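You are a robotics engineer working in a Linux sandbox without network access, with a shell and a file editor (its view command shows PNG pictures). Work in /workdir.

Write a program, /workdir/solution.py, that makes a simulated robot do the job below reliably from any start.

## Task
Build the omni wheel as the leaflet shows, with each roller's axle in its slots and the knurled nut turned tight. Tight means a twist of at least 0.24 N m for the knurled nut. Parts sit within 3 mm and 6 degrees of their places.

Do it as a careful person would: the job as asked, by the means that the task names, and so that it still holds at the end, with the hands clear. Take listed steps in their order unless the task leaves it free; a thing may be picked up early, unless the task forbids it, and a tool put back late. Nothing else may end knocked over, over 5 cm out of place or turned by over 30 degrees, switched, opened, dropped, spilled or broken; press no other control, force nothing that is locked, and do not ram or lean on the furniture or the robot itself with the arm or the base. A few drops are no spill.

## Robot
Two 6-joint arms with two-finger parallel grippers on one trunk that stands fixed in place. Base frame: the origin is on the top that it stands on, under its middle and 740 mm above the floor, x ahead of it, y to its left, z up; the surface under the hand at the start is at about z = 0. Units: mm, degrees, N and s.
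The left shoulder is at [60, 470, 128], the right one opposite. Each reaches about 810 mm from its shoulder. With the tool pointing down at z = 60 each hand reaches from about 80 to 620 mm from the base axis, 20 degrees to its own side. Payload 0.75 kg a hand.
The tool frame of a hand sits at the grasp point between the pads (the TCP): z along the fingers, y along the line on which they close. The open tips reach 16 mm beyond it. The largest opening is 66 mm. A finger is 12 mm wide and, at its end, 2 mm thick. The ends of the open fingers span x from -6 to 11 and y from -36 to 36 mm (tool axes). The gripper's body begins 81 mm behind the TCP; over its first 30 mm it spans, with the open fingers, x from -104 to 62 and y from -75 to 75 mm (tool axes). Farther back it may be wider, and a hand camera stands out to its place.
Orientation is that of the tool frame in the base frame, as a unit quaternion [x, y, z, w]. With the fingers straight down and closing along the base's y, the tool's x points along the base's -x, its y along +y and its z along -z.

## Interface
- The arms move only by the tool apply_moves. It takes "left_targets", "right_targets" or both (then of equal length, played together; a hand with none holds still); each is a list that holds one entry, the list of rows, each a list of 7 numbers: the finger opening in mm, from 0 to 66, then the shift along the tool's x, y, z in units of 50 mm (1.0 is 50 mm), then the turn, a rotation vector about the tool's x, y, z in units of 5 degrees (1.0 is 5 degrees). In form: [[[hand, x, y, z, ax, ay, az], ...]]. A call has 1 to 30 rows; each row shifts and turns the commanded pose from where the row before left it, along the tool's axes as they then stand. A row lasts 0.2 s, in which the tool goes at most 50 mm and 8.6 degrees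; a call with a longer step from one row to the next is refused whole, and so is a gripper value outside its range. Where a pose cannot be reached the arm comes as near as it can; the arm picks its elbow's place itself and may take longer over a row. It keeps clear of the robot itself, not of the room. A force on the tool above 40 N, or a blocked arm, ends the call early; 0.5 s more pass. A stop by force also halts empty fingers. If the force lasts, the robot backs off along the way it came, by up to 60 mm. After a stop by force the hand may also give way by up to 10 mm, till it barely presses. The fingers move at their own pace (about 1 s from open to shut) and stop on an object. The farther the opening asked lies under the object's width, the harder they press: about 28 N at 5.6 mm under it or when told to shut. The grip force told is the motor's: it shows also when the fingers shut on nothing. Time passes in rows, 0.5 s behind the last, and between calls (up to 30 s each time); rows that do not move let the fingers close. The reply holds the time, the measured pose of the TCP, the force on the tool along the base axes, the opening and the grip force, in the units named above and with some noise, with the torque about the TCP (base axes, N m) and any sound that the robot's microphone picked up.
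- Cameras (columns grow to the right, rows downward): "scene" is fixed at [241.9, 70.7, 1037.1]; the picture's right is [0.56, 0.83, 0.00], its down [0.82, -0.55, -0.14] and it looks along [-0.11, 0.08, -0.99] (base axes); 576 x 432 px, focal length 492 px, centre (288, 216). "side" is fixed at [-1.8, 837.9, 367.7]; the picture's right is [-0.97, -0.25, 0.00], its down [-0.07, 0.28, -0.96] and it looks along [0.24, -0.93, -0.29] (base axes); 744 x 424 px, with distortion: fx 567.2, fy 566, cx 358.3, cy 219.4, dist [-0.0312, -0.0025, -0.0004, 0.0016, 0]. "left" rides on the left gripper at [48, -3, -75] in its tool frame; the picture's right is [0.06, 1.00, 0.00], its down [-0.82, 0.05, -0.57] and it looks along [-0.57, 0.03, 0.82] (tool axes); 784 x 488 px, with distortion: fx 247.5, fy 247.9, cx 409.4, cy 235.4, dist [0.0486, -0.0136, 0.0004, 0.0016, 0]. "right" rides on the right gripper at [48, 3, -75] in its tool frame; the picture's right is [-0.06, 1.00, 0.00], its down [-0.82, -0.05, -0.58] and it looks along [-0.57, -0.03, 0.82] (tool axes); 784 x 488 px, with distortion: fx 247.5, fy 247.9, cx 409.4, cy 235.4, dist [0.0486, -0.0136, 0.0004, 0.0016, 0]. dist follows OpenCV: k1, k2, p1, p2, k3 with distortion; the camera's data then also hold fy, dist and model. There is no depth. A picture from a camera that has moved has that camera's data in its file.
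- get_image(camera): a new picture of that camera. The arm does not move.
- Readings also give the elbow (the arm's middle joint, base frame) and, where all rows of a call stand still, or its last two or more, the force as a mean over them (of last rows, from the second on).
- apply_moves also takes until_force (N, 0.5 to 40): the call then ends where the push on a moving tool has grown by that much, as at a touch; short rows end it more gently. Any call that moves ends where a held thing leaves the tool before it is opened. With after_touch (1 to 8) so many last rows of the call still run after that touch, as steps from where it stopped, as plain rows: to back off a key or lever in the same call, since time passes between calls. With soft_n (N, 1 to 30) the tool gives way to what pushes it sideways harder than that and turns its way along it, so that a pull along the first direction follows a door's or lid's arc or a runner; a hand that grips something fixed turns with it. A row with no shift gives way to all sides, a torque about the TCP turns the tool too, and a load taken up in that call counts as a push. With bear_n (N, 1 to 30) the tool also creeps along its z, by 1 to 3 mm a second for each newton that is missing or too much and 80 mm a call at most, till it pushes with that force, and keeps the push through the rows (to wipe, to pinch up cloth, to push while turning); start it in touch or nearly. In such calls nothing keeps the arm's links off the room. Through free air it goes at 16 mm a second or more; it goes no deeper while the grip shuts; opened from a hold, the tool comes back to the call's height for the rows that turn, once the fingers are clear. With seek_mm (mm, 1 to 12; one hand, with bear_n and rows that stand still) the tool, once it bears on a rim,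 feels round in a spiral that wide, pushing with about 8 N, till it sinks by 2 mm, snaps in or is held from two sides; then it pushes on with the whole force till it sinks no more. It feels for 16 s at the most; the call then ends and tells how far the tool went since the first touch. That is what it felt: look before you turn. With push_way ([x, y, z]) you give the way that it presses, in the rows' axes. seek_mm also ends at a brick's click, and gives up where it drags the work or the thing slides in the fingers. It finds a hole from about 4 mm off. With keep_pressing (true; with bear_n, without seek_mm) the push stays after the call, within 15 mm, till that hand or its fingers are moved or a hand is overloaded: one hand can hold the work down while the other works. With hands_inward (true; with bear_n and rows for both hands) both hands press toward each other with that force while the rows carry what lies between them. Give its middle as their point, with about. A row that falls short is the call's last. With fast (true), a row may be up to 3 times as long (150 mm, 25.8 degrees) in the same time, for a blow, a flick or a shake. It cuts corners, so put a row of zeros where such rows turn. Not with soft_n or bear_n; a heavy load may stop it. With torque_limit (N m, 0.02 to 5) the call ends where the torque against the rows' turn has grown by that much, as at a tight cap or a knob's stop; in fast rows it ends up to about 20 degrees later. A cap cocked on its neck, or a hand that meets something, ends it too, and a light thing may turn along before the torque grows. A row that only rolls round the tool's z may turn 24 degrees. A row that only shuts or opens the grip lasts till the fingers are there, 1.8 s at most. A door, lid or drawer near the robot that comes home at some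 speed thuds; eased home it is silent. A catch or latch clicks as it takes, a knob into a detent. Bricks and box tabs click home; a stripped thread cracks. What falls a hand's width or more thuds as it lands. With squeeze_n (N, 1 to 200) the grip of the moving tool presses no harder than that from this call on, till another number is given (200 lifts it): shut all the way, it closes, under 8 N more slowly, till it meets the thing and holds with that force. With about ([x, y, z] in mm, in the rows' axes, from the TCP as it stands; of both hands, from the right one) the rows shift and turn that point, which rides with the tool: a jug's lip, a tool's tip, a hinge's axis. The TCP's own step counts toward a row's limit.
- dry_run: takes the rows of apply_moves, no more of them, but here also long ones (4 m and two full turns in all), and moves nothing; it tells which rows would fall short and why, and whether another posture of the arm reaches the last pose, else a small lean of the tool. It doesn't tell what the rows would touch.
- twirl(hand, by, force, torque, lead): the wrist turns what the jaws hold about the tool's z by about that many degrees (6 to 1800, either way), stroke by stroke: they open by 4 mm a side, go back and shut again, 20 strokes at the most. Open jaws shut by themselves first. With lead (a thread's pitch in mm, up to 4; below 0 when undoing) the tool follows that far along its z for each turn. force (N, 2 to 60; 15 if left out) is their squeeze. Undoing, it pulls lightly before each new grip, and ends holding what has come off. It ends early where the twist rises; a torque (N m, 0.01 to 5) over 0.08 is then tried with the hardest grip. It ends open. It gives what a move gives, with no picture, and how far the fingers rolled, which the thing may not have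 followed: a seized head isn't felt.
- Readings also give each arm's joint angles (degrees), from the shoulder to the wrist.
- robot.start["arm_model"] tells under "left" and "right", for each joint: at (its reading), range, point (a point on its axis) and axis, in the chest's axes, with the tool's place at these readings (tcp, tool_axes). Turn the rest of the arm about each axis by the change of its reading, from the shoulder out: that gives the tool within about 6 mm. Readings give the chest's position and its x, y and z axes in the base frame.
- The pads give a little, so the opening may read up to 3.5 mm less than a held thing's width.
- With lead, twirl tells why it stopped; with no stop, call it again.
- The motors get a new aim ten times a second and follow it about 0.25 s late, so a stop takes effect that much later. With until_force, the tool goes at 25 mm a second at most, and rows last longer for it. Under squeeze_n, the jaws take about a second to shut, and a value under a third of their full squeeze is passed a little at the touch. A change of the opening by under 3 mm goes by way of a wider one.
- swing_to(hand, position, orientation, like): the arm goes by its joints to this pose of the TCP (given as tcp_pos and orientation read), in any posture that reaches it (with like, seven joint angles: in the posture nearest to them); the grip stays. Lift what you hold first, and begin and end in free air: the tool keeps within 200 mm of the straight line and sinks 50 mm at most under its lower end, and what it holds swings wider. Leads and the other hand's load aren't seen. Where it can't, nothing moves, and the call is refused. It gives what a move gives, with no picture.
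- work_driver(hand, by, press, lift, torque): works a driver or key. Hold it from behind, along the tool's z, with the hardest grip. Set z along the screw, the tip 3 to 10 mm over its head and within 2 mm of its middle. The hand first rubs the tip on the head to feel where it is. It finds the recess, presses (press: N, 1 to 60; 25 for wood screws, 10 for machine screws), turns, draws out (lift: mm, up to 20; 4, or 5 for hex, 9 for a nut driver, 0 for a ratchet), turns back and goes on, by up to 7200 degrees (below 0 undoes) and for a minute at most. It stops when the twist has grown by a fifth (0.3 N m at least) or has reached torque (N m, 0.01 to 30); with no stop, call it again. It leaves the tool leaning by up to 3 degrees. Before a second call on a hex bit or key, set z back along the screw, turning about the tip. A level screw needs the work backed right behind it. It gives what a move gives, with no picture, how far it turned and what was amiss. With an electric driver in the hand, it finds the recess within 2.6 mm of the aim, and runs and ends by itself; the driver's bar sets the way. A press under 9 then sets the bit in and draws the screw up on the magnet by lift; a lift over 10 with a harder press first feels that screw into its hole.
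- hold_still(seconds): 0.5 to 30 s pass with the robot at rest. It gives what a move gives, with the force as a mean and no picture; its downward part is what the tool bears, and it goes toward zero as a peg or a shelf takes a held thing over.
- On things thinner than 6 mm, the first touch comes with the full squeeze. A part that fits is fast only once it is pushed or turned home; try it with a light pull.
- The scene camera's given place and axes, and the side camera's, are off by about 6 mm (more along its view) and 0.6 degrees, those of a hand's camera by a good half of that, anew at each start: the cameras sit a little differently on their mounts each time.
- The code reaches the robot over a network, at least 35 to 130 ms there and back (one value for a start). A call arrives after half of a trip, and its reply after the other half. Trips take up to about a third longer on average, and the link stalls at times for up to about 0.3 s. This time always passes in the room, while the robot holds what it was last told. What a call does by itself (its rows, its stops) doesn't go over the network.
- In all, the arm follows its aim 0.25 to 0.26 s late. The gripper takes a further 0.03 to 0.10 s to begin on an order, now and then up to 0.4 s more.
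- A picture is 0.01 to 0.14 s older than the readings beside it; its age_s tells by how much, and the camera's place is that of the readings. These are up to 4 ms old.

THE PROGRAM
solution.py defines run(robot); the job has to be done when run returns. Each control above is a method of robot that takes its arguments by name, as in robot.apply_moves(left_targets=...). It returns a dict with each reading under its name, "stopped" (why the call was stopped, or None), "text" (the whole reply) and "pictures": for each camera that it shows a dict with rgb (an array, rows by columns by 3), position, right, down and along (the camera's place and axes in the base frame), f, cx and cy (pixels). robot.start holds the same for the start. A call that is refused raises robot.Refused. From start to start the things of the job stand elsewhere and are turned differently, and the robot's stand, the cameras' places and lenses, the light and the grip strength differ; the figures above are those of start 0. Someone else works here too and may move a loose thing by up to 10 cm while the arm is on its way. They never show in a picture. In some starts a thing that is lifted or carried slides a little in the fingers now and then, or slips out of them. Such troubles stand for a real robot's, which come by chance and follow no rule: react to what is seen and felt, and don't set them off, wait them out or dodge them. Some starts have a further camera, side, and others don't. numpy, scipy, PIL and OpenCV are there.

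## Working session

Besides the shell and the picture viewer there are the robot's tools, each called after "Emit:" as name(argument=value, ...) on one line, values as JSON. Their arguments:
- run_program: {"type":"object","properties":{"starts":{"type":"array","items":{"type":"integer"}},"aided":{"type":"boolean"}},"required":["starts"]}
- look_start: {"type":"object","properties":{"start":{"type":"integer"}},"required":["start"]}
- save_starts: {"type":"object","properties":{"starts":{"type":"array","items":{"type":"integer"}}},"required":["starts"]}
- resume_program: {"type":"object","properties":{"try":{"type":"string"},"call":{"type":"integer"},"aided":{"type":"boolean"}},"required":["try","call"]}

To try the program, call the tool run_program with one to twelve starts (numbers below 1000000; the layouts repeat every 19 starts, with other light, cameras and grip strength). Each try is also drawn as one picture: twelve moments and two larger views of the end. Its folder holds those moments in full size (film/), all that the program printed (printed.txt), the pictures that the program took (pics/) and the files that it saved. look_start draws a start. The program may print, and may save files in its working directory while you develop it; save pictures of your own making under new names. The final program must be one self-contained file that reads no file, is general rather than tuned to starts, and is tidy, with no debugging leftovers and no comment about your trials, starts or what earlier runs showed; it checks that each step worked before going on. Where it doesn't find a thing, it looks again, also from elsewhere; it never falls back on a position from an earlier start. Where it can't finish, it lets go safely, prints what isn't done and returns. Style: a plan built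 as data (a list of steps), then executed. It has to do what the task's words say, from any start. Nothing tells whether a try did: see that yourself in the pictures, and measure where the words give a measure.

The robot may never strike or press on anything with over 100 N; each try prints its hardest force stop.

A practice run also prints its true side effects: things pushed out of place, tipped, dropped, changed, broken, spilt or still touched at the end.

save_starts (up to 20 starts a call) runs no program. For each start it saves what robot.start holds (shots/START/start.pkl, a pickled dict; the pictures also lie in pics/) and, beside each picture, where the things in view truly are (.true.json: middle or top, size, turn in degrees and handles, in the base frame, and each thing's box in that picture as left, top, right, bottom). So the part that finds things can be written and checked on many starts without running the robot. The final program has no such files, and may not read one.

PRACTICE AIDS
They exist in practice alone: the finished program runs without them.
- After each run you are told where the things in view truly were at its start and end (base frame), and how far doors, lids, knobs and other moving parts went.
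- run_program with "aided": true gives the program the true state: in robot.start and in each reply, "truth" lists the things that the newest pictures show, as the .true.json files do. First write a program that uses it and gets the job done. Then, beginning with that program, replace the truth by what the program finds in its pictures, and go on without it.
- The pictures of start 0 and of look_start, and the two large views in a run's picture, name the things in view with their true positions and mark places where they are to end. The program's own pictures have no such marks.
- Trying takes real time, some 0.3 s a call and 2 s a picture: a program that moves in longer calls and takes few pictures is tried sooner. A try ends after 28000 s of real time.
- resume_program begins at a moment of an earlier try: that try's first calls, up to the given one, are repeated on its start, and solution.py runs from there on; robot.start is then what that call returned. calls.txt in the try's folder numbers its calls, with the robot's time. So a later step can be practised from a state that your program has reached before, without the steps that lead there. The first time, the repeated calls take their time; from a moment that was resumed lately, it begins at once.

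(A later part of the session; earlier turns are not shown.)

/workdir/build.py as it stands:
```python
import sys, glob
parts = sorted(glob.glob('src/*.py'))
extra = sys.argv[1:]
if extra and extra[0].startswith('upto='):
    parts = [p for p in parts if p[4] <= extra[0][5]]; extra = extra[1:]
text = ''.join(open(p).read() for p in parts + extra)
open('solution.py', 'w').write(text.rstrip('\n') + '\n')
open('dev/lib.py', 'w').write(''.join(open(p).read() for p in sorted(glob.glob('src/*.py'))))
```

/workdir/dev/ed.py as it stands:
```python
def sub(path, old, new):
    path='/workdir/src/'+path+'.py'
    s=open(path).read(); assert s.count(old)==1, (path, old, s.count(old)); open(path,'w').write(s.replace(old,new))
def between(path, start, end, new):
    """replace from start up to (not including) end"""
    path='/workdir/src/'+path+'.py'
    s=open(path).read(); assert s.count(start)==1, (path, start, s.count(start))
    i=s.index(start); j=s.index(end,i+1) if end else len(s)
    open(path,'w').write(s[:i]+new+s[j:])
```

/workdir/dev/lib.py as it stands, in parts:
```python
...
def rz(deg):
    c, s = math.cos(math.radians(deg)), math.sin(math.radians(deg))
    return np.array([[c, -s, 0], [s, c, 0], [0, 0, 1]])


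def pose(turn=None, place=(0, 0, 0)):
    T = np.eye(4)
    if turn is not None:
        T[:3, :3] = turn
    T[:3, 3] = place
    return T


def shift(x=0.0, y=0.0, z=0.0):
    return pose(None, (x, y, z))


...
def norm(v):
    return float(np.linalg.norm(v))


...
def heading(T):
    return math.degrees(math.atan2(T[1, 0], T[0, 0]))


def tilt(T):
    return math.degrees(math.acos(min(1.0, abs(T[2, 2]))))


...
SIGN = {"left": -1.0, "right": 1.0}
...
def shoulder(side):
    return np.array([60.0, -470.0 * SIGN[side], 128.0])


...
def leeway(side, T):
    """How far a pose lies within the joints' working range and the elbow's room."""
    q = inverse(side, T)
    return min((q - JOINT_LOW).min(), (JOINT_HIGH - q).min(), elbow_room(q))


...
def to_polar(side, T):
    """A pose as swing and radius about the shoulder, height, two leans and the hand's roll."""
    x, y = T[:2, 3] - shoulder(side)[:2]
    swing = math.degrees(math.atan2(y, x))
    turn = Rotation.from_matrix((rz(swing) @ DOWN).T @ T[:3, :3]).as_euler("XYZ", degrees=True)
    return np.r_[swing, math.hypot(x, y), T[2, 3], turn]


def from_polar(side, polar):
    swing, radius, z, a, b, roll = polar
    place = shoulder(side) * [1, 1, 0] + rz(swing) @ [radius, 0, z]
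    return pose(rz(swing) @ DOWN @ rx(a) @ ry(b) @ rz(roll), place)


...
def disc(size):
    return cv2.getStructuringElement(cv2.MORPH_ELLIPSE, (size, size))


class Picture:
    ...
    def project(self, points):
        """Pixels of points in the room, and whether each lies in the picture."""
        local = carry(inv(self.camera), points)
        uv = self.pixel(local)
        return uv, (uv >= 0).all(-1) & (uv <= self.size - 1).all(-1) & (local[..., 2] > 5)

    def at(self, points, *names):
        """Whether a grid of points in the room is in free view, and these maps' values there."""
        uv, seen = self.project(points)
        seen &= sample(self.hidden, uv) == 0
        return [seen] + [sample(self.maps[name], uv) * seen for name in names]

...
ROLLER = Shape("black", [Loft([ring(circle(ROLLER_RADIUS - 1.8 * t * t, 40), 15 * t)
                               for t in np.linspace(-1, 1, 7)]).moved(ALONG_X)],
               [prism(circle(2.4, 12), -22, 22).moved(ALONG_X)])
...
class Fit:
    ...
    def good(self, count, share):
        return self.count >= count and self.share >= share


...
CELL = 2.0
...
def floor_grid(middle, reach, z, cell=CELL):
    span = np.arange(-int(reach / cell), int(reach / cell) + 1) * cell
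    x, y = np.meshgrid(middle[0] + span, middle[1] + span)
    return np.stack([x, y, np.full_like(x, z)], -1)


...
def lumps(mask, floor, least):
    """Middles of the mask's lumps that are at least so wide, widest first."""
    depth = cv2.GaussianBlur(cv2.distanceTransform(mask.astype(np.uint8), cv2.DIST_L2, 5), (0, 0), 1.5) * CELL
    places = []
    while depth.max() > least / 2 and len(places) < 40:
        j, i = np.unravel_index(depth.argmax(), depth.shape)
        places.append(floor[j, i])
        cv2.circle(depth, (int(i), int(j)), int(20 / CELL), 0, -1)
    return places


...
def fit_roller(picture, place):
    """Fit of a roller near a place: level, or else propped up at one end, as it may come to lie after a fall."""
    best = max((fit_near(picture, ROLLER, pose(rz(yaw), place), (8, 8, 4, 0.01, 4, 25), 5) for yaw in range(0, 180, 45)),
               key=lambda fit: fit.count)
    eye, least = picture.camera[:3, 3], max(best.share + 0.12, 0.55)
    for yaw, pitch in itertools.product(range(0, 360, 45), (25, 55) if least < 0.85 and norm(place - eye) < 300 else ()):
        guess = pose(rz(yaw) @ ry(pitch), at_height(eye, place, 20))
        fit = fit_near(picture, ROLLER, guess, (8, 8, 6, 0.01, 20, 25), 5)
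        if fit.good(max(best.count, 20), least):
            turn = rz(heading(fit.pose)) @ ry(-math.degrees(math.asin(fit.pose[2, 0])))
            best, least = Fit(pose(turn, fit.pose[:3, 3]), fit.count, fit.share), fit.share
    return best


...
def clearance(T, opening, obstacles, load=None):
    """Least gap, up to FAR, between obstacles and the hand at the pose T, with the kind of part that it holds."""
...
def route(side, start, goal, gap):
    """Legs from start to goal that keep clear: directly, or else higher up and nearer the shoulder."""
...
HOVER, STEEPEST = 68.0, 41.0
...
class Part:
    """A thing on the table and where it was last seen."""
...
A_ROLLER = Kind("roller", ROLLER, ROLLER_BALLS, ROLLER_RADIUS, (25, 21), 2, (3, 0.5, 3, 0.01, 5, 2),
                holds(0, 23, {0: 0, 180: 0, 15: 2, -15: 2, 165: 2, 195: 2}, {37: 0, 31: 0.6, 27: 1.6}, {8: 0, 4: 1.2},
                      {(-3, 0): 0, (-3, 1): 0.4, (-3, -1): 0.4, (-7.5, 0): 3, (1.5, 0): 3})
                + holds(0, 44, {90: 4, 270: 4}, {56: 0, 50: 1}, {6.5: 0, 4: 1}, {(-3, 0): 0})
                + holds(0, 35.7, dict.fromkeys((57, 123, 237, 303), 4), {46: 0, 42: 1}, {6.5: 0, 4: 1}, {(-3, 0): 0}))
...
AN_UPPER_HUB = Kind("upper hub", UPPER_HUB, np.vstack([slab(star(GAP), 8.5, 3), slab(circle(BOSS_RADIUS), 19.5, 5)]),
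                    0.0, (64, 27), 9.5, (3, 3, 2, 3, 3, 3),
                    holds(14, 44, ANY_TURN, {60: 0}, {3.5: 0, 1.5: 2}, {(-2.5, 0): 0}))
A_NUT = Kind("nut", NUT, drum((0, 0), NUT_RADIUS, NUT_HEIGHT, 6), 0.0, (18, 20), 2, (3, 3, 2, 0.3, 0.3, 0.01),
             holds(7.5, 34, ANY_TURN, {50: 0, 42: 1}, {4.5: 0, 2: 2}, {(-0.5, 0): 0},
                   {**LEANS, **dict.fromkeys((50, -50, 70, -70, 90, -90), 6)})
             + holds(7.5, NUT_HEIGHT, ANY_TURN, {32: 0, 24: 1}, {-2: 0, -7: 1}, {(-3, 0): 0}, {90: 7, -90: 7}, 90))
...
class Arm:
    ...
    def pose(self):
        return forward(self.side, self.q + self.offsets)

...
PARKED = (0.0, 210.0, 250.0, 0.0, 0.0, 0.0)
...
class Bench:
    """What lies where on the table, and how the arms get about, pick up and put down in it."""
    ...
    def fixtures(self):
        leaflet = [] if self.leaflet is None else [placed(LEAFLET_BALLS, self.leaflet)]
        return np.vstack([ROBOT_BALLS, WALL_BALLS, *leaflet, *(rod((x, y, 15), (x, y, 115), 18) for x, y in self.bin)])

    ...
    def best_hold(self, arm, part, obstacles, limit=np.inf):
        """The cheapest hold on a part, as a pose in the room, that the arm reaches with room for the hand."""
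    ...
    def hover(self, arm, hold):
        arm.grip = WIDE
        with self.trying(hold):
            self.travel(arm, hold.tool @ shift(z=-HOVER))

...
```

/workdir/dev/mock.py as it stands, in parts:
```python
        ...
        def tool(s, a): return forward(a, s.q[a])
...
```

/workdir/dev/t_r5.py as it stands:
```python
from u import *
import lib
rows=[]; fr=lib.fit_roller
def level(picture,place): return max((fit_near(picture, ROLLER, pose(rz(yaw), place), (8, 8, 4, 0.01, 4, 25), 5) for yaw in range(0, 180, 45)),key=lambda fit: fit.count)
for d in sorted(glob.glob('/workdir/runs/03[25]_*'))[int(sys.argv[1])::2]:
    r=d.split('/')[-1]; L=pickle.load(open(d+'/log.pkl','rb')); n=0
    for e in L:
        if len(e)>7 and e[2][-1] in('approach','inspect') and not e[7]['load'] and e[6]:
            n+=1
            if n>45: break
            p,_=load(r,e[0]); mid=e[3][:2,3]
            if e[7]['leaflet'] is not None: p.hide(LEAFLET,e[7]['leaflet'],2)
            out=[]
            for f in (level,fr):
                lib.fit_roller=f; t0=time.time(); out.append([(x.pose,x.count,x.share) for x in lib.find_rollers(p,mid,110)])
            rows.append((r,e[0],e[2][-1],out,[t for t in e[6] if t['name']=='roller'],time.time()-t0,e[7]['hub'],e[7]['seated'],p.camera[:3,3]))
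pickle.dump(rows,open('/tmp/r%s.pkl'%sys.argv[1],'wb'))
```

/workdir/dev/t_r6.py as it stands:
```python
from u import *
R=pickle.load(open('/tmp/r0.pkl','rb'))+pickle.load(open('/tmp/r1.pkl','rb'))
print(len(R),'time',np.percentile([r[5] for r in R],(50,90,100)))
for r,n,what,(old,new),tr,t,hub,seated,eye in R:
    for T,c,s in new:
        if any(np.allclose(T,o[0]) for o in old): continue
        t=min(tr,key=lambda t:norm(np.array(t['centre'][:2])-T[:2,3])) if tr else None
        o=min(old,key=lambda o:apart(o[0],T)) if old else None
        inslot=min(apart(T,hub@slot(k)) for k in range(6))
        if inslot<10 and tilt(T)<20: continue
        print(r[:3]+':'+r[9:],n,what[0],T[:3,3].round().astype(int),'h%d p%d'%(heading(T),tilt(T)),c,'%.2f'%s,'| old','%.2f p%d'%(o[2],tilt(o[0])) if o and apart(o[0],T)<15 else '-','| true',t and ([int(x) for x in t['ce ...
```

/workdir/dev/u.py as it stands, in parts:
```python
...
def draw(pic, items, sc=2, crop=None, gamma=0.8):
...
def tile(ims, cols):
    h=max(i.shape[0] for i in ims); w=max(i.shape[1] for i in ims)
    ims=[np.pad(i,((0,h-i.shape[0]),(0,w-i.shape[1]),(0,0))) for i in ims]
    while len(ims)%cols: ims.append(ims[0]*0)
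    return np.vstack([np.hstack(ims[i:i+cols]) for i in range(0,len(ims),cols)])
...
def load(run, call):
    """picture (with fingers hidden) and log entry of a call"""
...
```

```bash
cd /workdir; python3 - <<'E'
import sys; sys.path.insert(0,'dev')
from ed import *
sub('c_search','max(best.share + 0.12, 0.55)','max(best.share + 0.12, 0.76)')
sub('c_search','fit.good(max(best.count, 20), least)','fit.good(max(best.count, 35), least)')
sub('c_search','least < 0.85 and','least < 0.87 and')
E
python3 build.py dev/debug.py; cd dev; (python3 t_r5.py 0 & python3 t_r5.py 1; wait); python3 t_r6.py | head -40; cat > t_r7.py <<'E'
from u import *
ims=[]
for c in (212,214,216,223,233,235,251,253):
    p,e=load('035_start86',c)
    floor = floor_grid((218,151), 60, 13.0)
    seen, light, black = p.at(floor, "light", "black"); light[~seen] = np.median(light[seen])
    dark = (light < 0.6 * cv2.morphologyEx(light, cv2.MORPH_CLOSE, disc(27))) & (black > 0.3)
    dark = cv2.morphologyEx(dark.astype(np.uint8), cv2.MORPH_OPEN, disc(7)) > 0
    P=lumps(dark,floor,12); F=[fit_roller(p,x) for x in P]
    print(c,[(x[:2].tolist(),f.pose[:3,3].round().tolist(),round(tilt(f.pose)),f.count,round(f.share,2)) for x,f in zip(P,F)])
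    u,v=p.project(np.array([218,151,17.]))[0].astype(int)
    ims.append(draw(p,[(ROLLER,f.pose) for f in F],3,(max(u-70,0),max(v-70,0),u+70,v+70),.6))
cv2.imwrite('/tmp/a.png',tile(ims,4))
E
python3 t_r7.py
```

```text
483 time [0.53 1.49 2.85]
032:66 66 i [350 121  11] h111 p54 49 0.77 | old 0.55 p1 | true ([348, 122, 12], 160.0) 
035:84 176 i [231 -86  32] h-84 p51 42 0.76 | old - | true ([223, -90, 17], -91.0) slot18
035:84 329 i [232 -81  15] h-90 p33 50 0.88 | old 0.57 p7 | true ([226, -80, 16], -91.0) slot10
035:84 335 a [232 -81  16] h-91 p33 57 0.92 | old 0.72 p10 | true ([226, -80, 16], -91.0) slot11
035:84 353 i [232 -82  14] h89 p32 48 0.86 | old 0.58 p5 | true ([226, -80, 16], -91.0) slot7
035:84 359 a [232 -81  16] h-91 p33 51 0.81 | old 0.52 p2 | true ([226, -80, 16], -91.0) slot8
035:84 377 i [233 -79  13] h-94 p23 48 0.83 | old 0.70 p6 | true ([227, -78, 15], -95.0) slot8
035:84 444 i [234 -73  38] h67 p44 58 0.82 | old 0.63 p0 | true ([224, -74, 11], -113.0) slot8
035:84 455 i [234 -73  36] h67 p28 53 0.82 | old 0.65 p1 | true ([224, -74, 11], -113.0) slot8
035:86 117 a [390 185   7] h122 p46 50 0.82 | old 0.51 p1 | true ([389, 184, 12], 121.0) 
035:86 212 a [231 156  20] h-52 p36 55 0.82 | old 0.54 p1 | true ([232, 154, 22], -53.0) 
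032:59 389 a [300 -46  25] h92 p42 54 0.81 | old 0.67 p5 | true ([293, -52, 13], 77.0) slot6
032:65 59 i [ 97 -31  27] h87 p0 39 0.85 | old - | true ([80, -20, 12], -94.0) 
032:65 222 a [ 196 -118   24] h-128 p14 35 0.80 | old - | true ([199, -125, 13], -145.0) slot12
032:71 180 a [193 188  11] h-84 p0 51 0.93 | old - | true ([191, 191, 12], 96.0) 
032:71 231 a [302 229  12] h-59 p0 81 0.99 | old 0.58 p3 | true ([298, 237, 12], -59.0) 
035:77 49 a [ 95 220  10] h-162 p0 72 0.80 | old 0.63 p2 | true ([98, 221, 12], 19.0) 
035:79 96 a [241 336  10] h63 p1 89 1.00 | old - | true ([240, 334, 12], -118.0) 
035:85 53 a [309 171  21] h4 p19 55 0.79 | old 0.65 p4 | true ([313, 175, 12], 171.0) 
212 [([202.0, 147.0], [203.0, 149.0, 14.0], 1, 49, 0.8), ([232.0, 153.0], [231.0, 156.0, 20.0], 36, 55, 0.82)]
214 [([214.0, 149.0], [212.0, 151.0, 16.0], 1, 16, 0.25), ([234.0, 153.0], [231.0, 157.0, 20.0], 38, 51, 0.8), ([194.0, 147.0], [203.0, 150.0, 15.0], 3, 54, 0.79)]
216 [([226.0, 149.0], [229.0, 149.0, 10.0], 3, 18, 0.3), ([206.0, 147.0], [203.0, 149.0, 15.0], 2, 52, 0.87)]
223 [([212.0, 149.0], [211.0, 148.0, 11.0], 1, 14, 0.24), ([232.0, 151.0], [231.0, 154.0, 18.0], 0, 25, 0.4), ([192.0, 143.0], [203.0, 149.0, 14.0], 1, 49, 0.82)]
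233 [([202.0, 147.0], [204.0, 148.0, 12.0], 0, 29, 0.85), ([234.0, 151.0], [233.0, 152.0, 14.0], 1, 17, 0.53)]
235 [([204.0, 149.0], [205.0, 149.0, 11.0], 3, 25, 0.86), ([236.0, 153.0], [236.0, 153.0, 10.0], 2, 19, 0.61)]
251 [([232.0, 155.0], [231.0, 156.0, 18.0], 42, 37, 0.82)]
253 [([230.0, 157.0], [232.0, 156.0, 16.0], 2, 28, 0.62), ([208.0, 153.0], [206.0, 152.0, 15.0], 0, 23, 0.56)]
```

View /tmp/a.png

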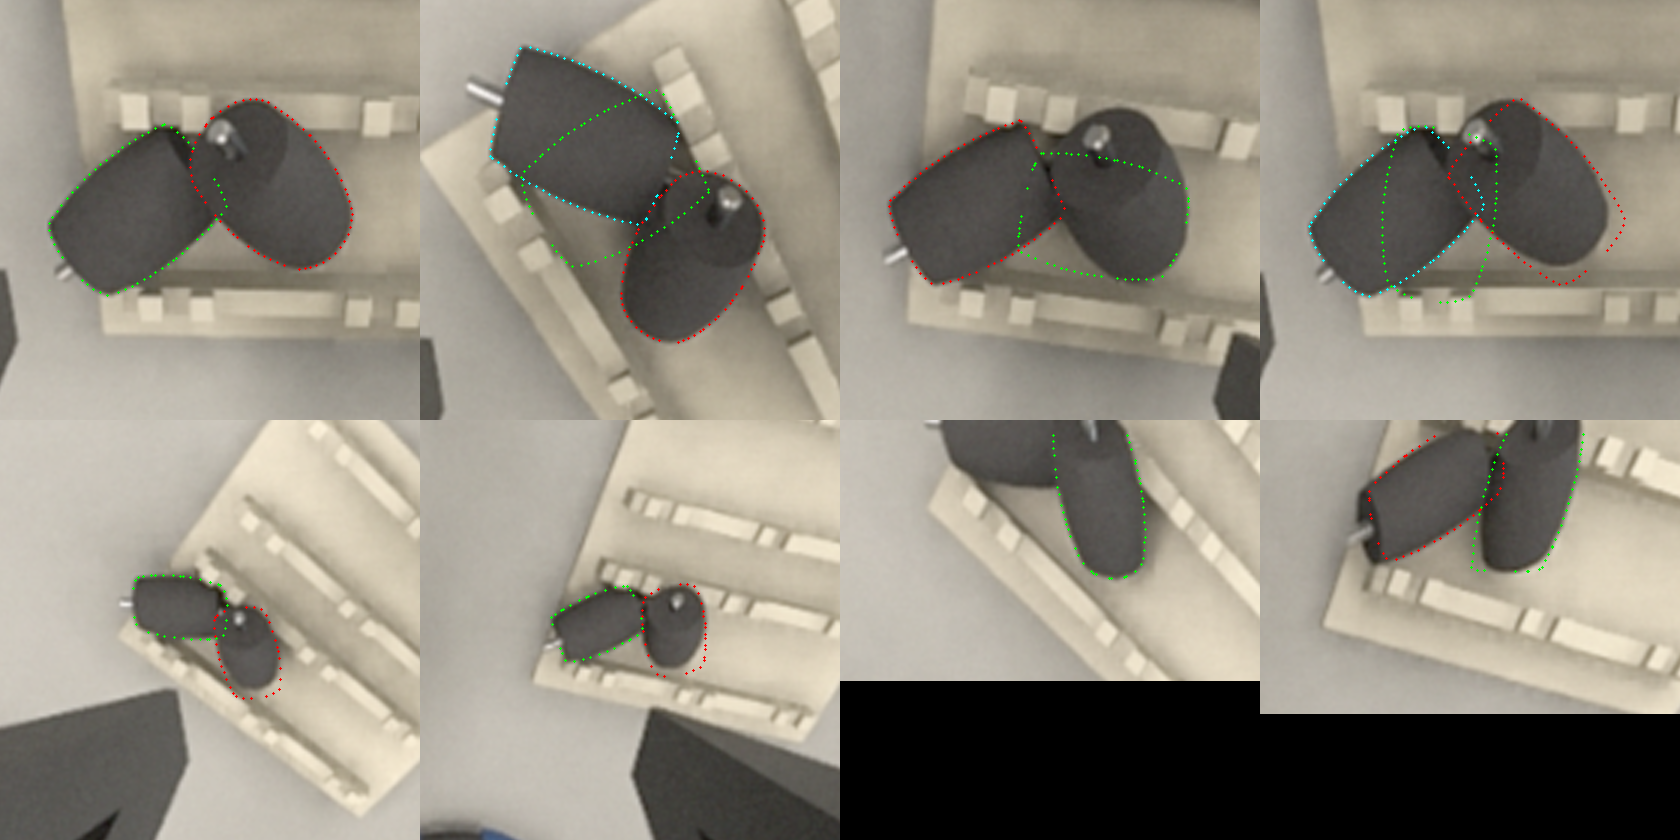

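```bash
cd /workdir; python3 - <<'E'
import sys; sys.path.insert(0,'dev')
from ed import *
sub('c_search','int(20 / CELL), 0, -1)','int(15 / CELL), 0, -1)')
E
python3 build.py dev/debug.py; cd dev; cat > t_rt.py <<'E'
from u import *
import random
class A(Arm):
    def __init__(s,side): s.side=side; s.offsets=np.zeros(6); s.load=None
    def is_let_go_to(s,T): return True
b=Bench.__new__(Bench); b.failed_holds=[]; b.leaflet=pose(rz(0),(440,0,0)); b.bin=[]; b.parts=[]
ob=b.fixtures(); rng=random.Random(int(sys.argv[1])); C=Counter(); bad=[]
for i in range(int(sys.argv[2])):
    side=rng.choice(('left','right')); arm=A(side)
    zone=rng.choice(('foot','foot','pole','leaflet'))
    if zone=='foot':
        r=rng.uniform(135,300); sw=rng.uniform(0,125); xy=shoulder(side)[:2]+rz(SIGN[side]*sw)[:2,0]*r
    elif zone=='pole': xy=rz(rng.uniform(-110,110))[:2,0]*rng.uniform(85,150)
    else: xy=np.array([rng.uniform(350,415),rng.uniform(-240,240)])
    kind=rng.choice((A_ROLLER,A_ROLLER,A_ROLLER,A_NUT,AN_UPPER_HUB))
    if (np.linalg.norm(ob[:,:2]-xy,axis=1)-ob[:,3])[ob[:,2]-ob[:,3]<30].min()<{A_ROLLER:25,A_NUT:22,AN_UPPER_HUB:66}[kind]: continue
    part=Part(kind,pose(rz(rng.uniform(0,360)),(*xy,kind.rest)))
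    H=[(h.cost,a.side,h) for a in (A('left'),A('right')) for h in [b.best_hold(a,part,ob)] if h]
    if not H: C[zone,'nohold']+=1; bad.append((zone,kind.name,xy.round(),round(heading(part.pose)),'nohold')); continue
    _,side,h=min(H); hover=h.tool@shift(z=-HOVER); P=from_polar(side,PARKED); res='ok'
    other=from_polar(side,(SIGN[side]*70,480,75,0,0,rng.uniform(-150,150)))
    for name,a,g,ld,op in (('in',P,hover,None,66),('in2',other,hover,None,66),('out',hover@shift(1,-1,20),P,None,66),('outload',hover@shift(1,1,2),other,kind,h.width)):
        try: route(side,a,g,lambda T:clearance(T,op,ob,ld))
        except Setback: res=name; bad.append((zone,kind.name,xy.round(),round(heading(part.pose)),name,to_polar(side,hover).round(),round(leeway(side,hover)))); break
    C[zone,res]+=1
print(sorted(C.items()))
for x in bad[:int(sys.argv[3])]: print(*x)
E
time python3 t_rt.py 1 300 30
```

```text
[(('foot', 'in'), 2), (('foot', 'ok'), 139), (('foot', 'out'), 2), (('leaflet', 'ok'), 48), (('pole', 'ok'), 62), (('pole', 'out'), 1)]
foot roller [ -33. -333.] 44 out [111. 177.  76. -28.  11.  70.] 21
pole roller [73. 63.] -77 out [-89. 368.  76.  -7. -29. 166.] 11
foot roller [  97. -315.] 60 in [ 75. 182.  84.  -4.  14.  15.] 0
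foot roller [  47. -334.] -171 in [ 81. 154.  76. -26.  16.  61.] 10
foot roller [ 35. 325.] -168 out [-113.  166.   76.  -25.   16.   59.] 22
real	0m21.126s
user	0m21.217s
sys	0m0.096s
```

```bash
cd /workdir && wc -l src/*.py && cat build.py
```

```text
  173 src/a_geometry.py
  308 src/b_vision.py
  175 src/c_search.py
  178 src/d_room.py
  291 src/e_arm.py
  370 src/f_bench.py
  469 src/g_job.py
   36 src/h_plan.py
 2000 total
import sys, glob
parts = sorted(glob.glob('src/*.py'))
extra = sys.argv[1:]
if extra and extra[0].startswith('upto='):
    parts = [p for p in parts if p[4] <= extra[0][5]]; extra = extra[1:]
text = ''.join(open(p).read() for p in parts + extra)
open('solution.py', 'w').write(text.rstrip('\n') + '\n')
open('dev/lib.py', 'w').write(''.join(open(p).read() for p in sorted(glob.glob('src/*.py'))))
```

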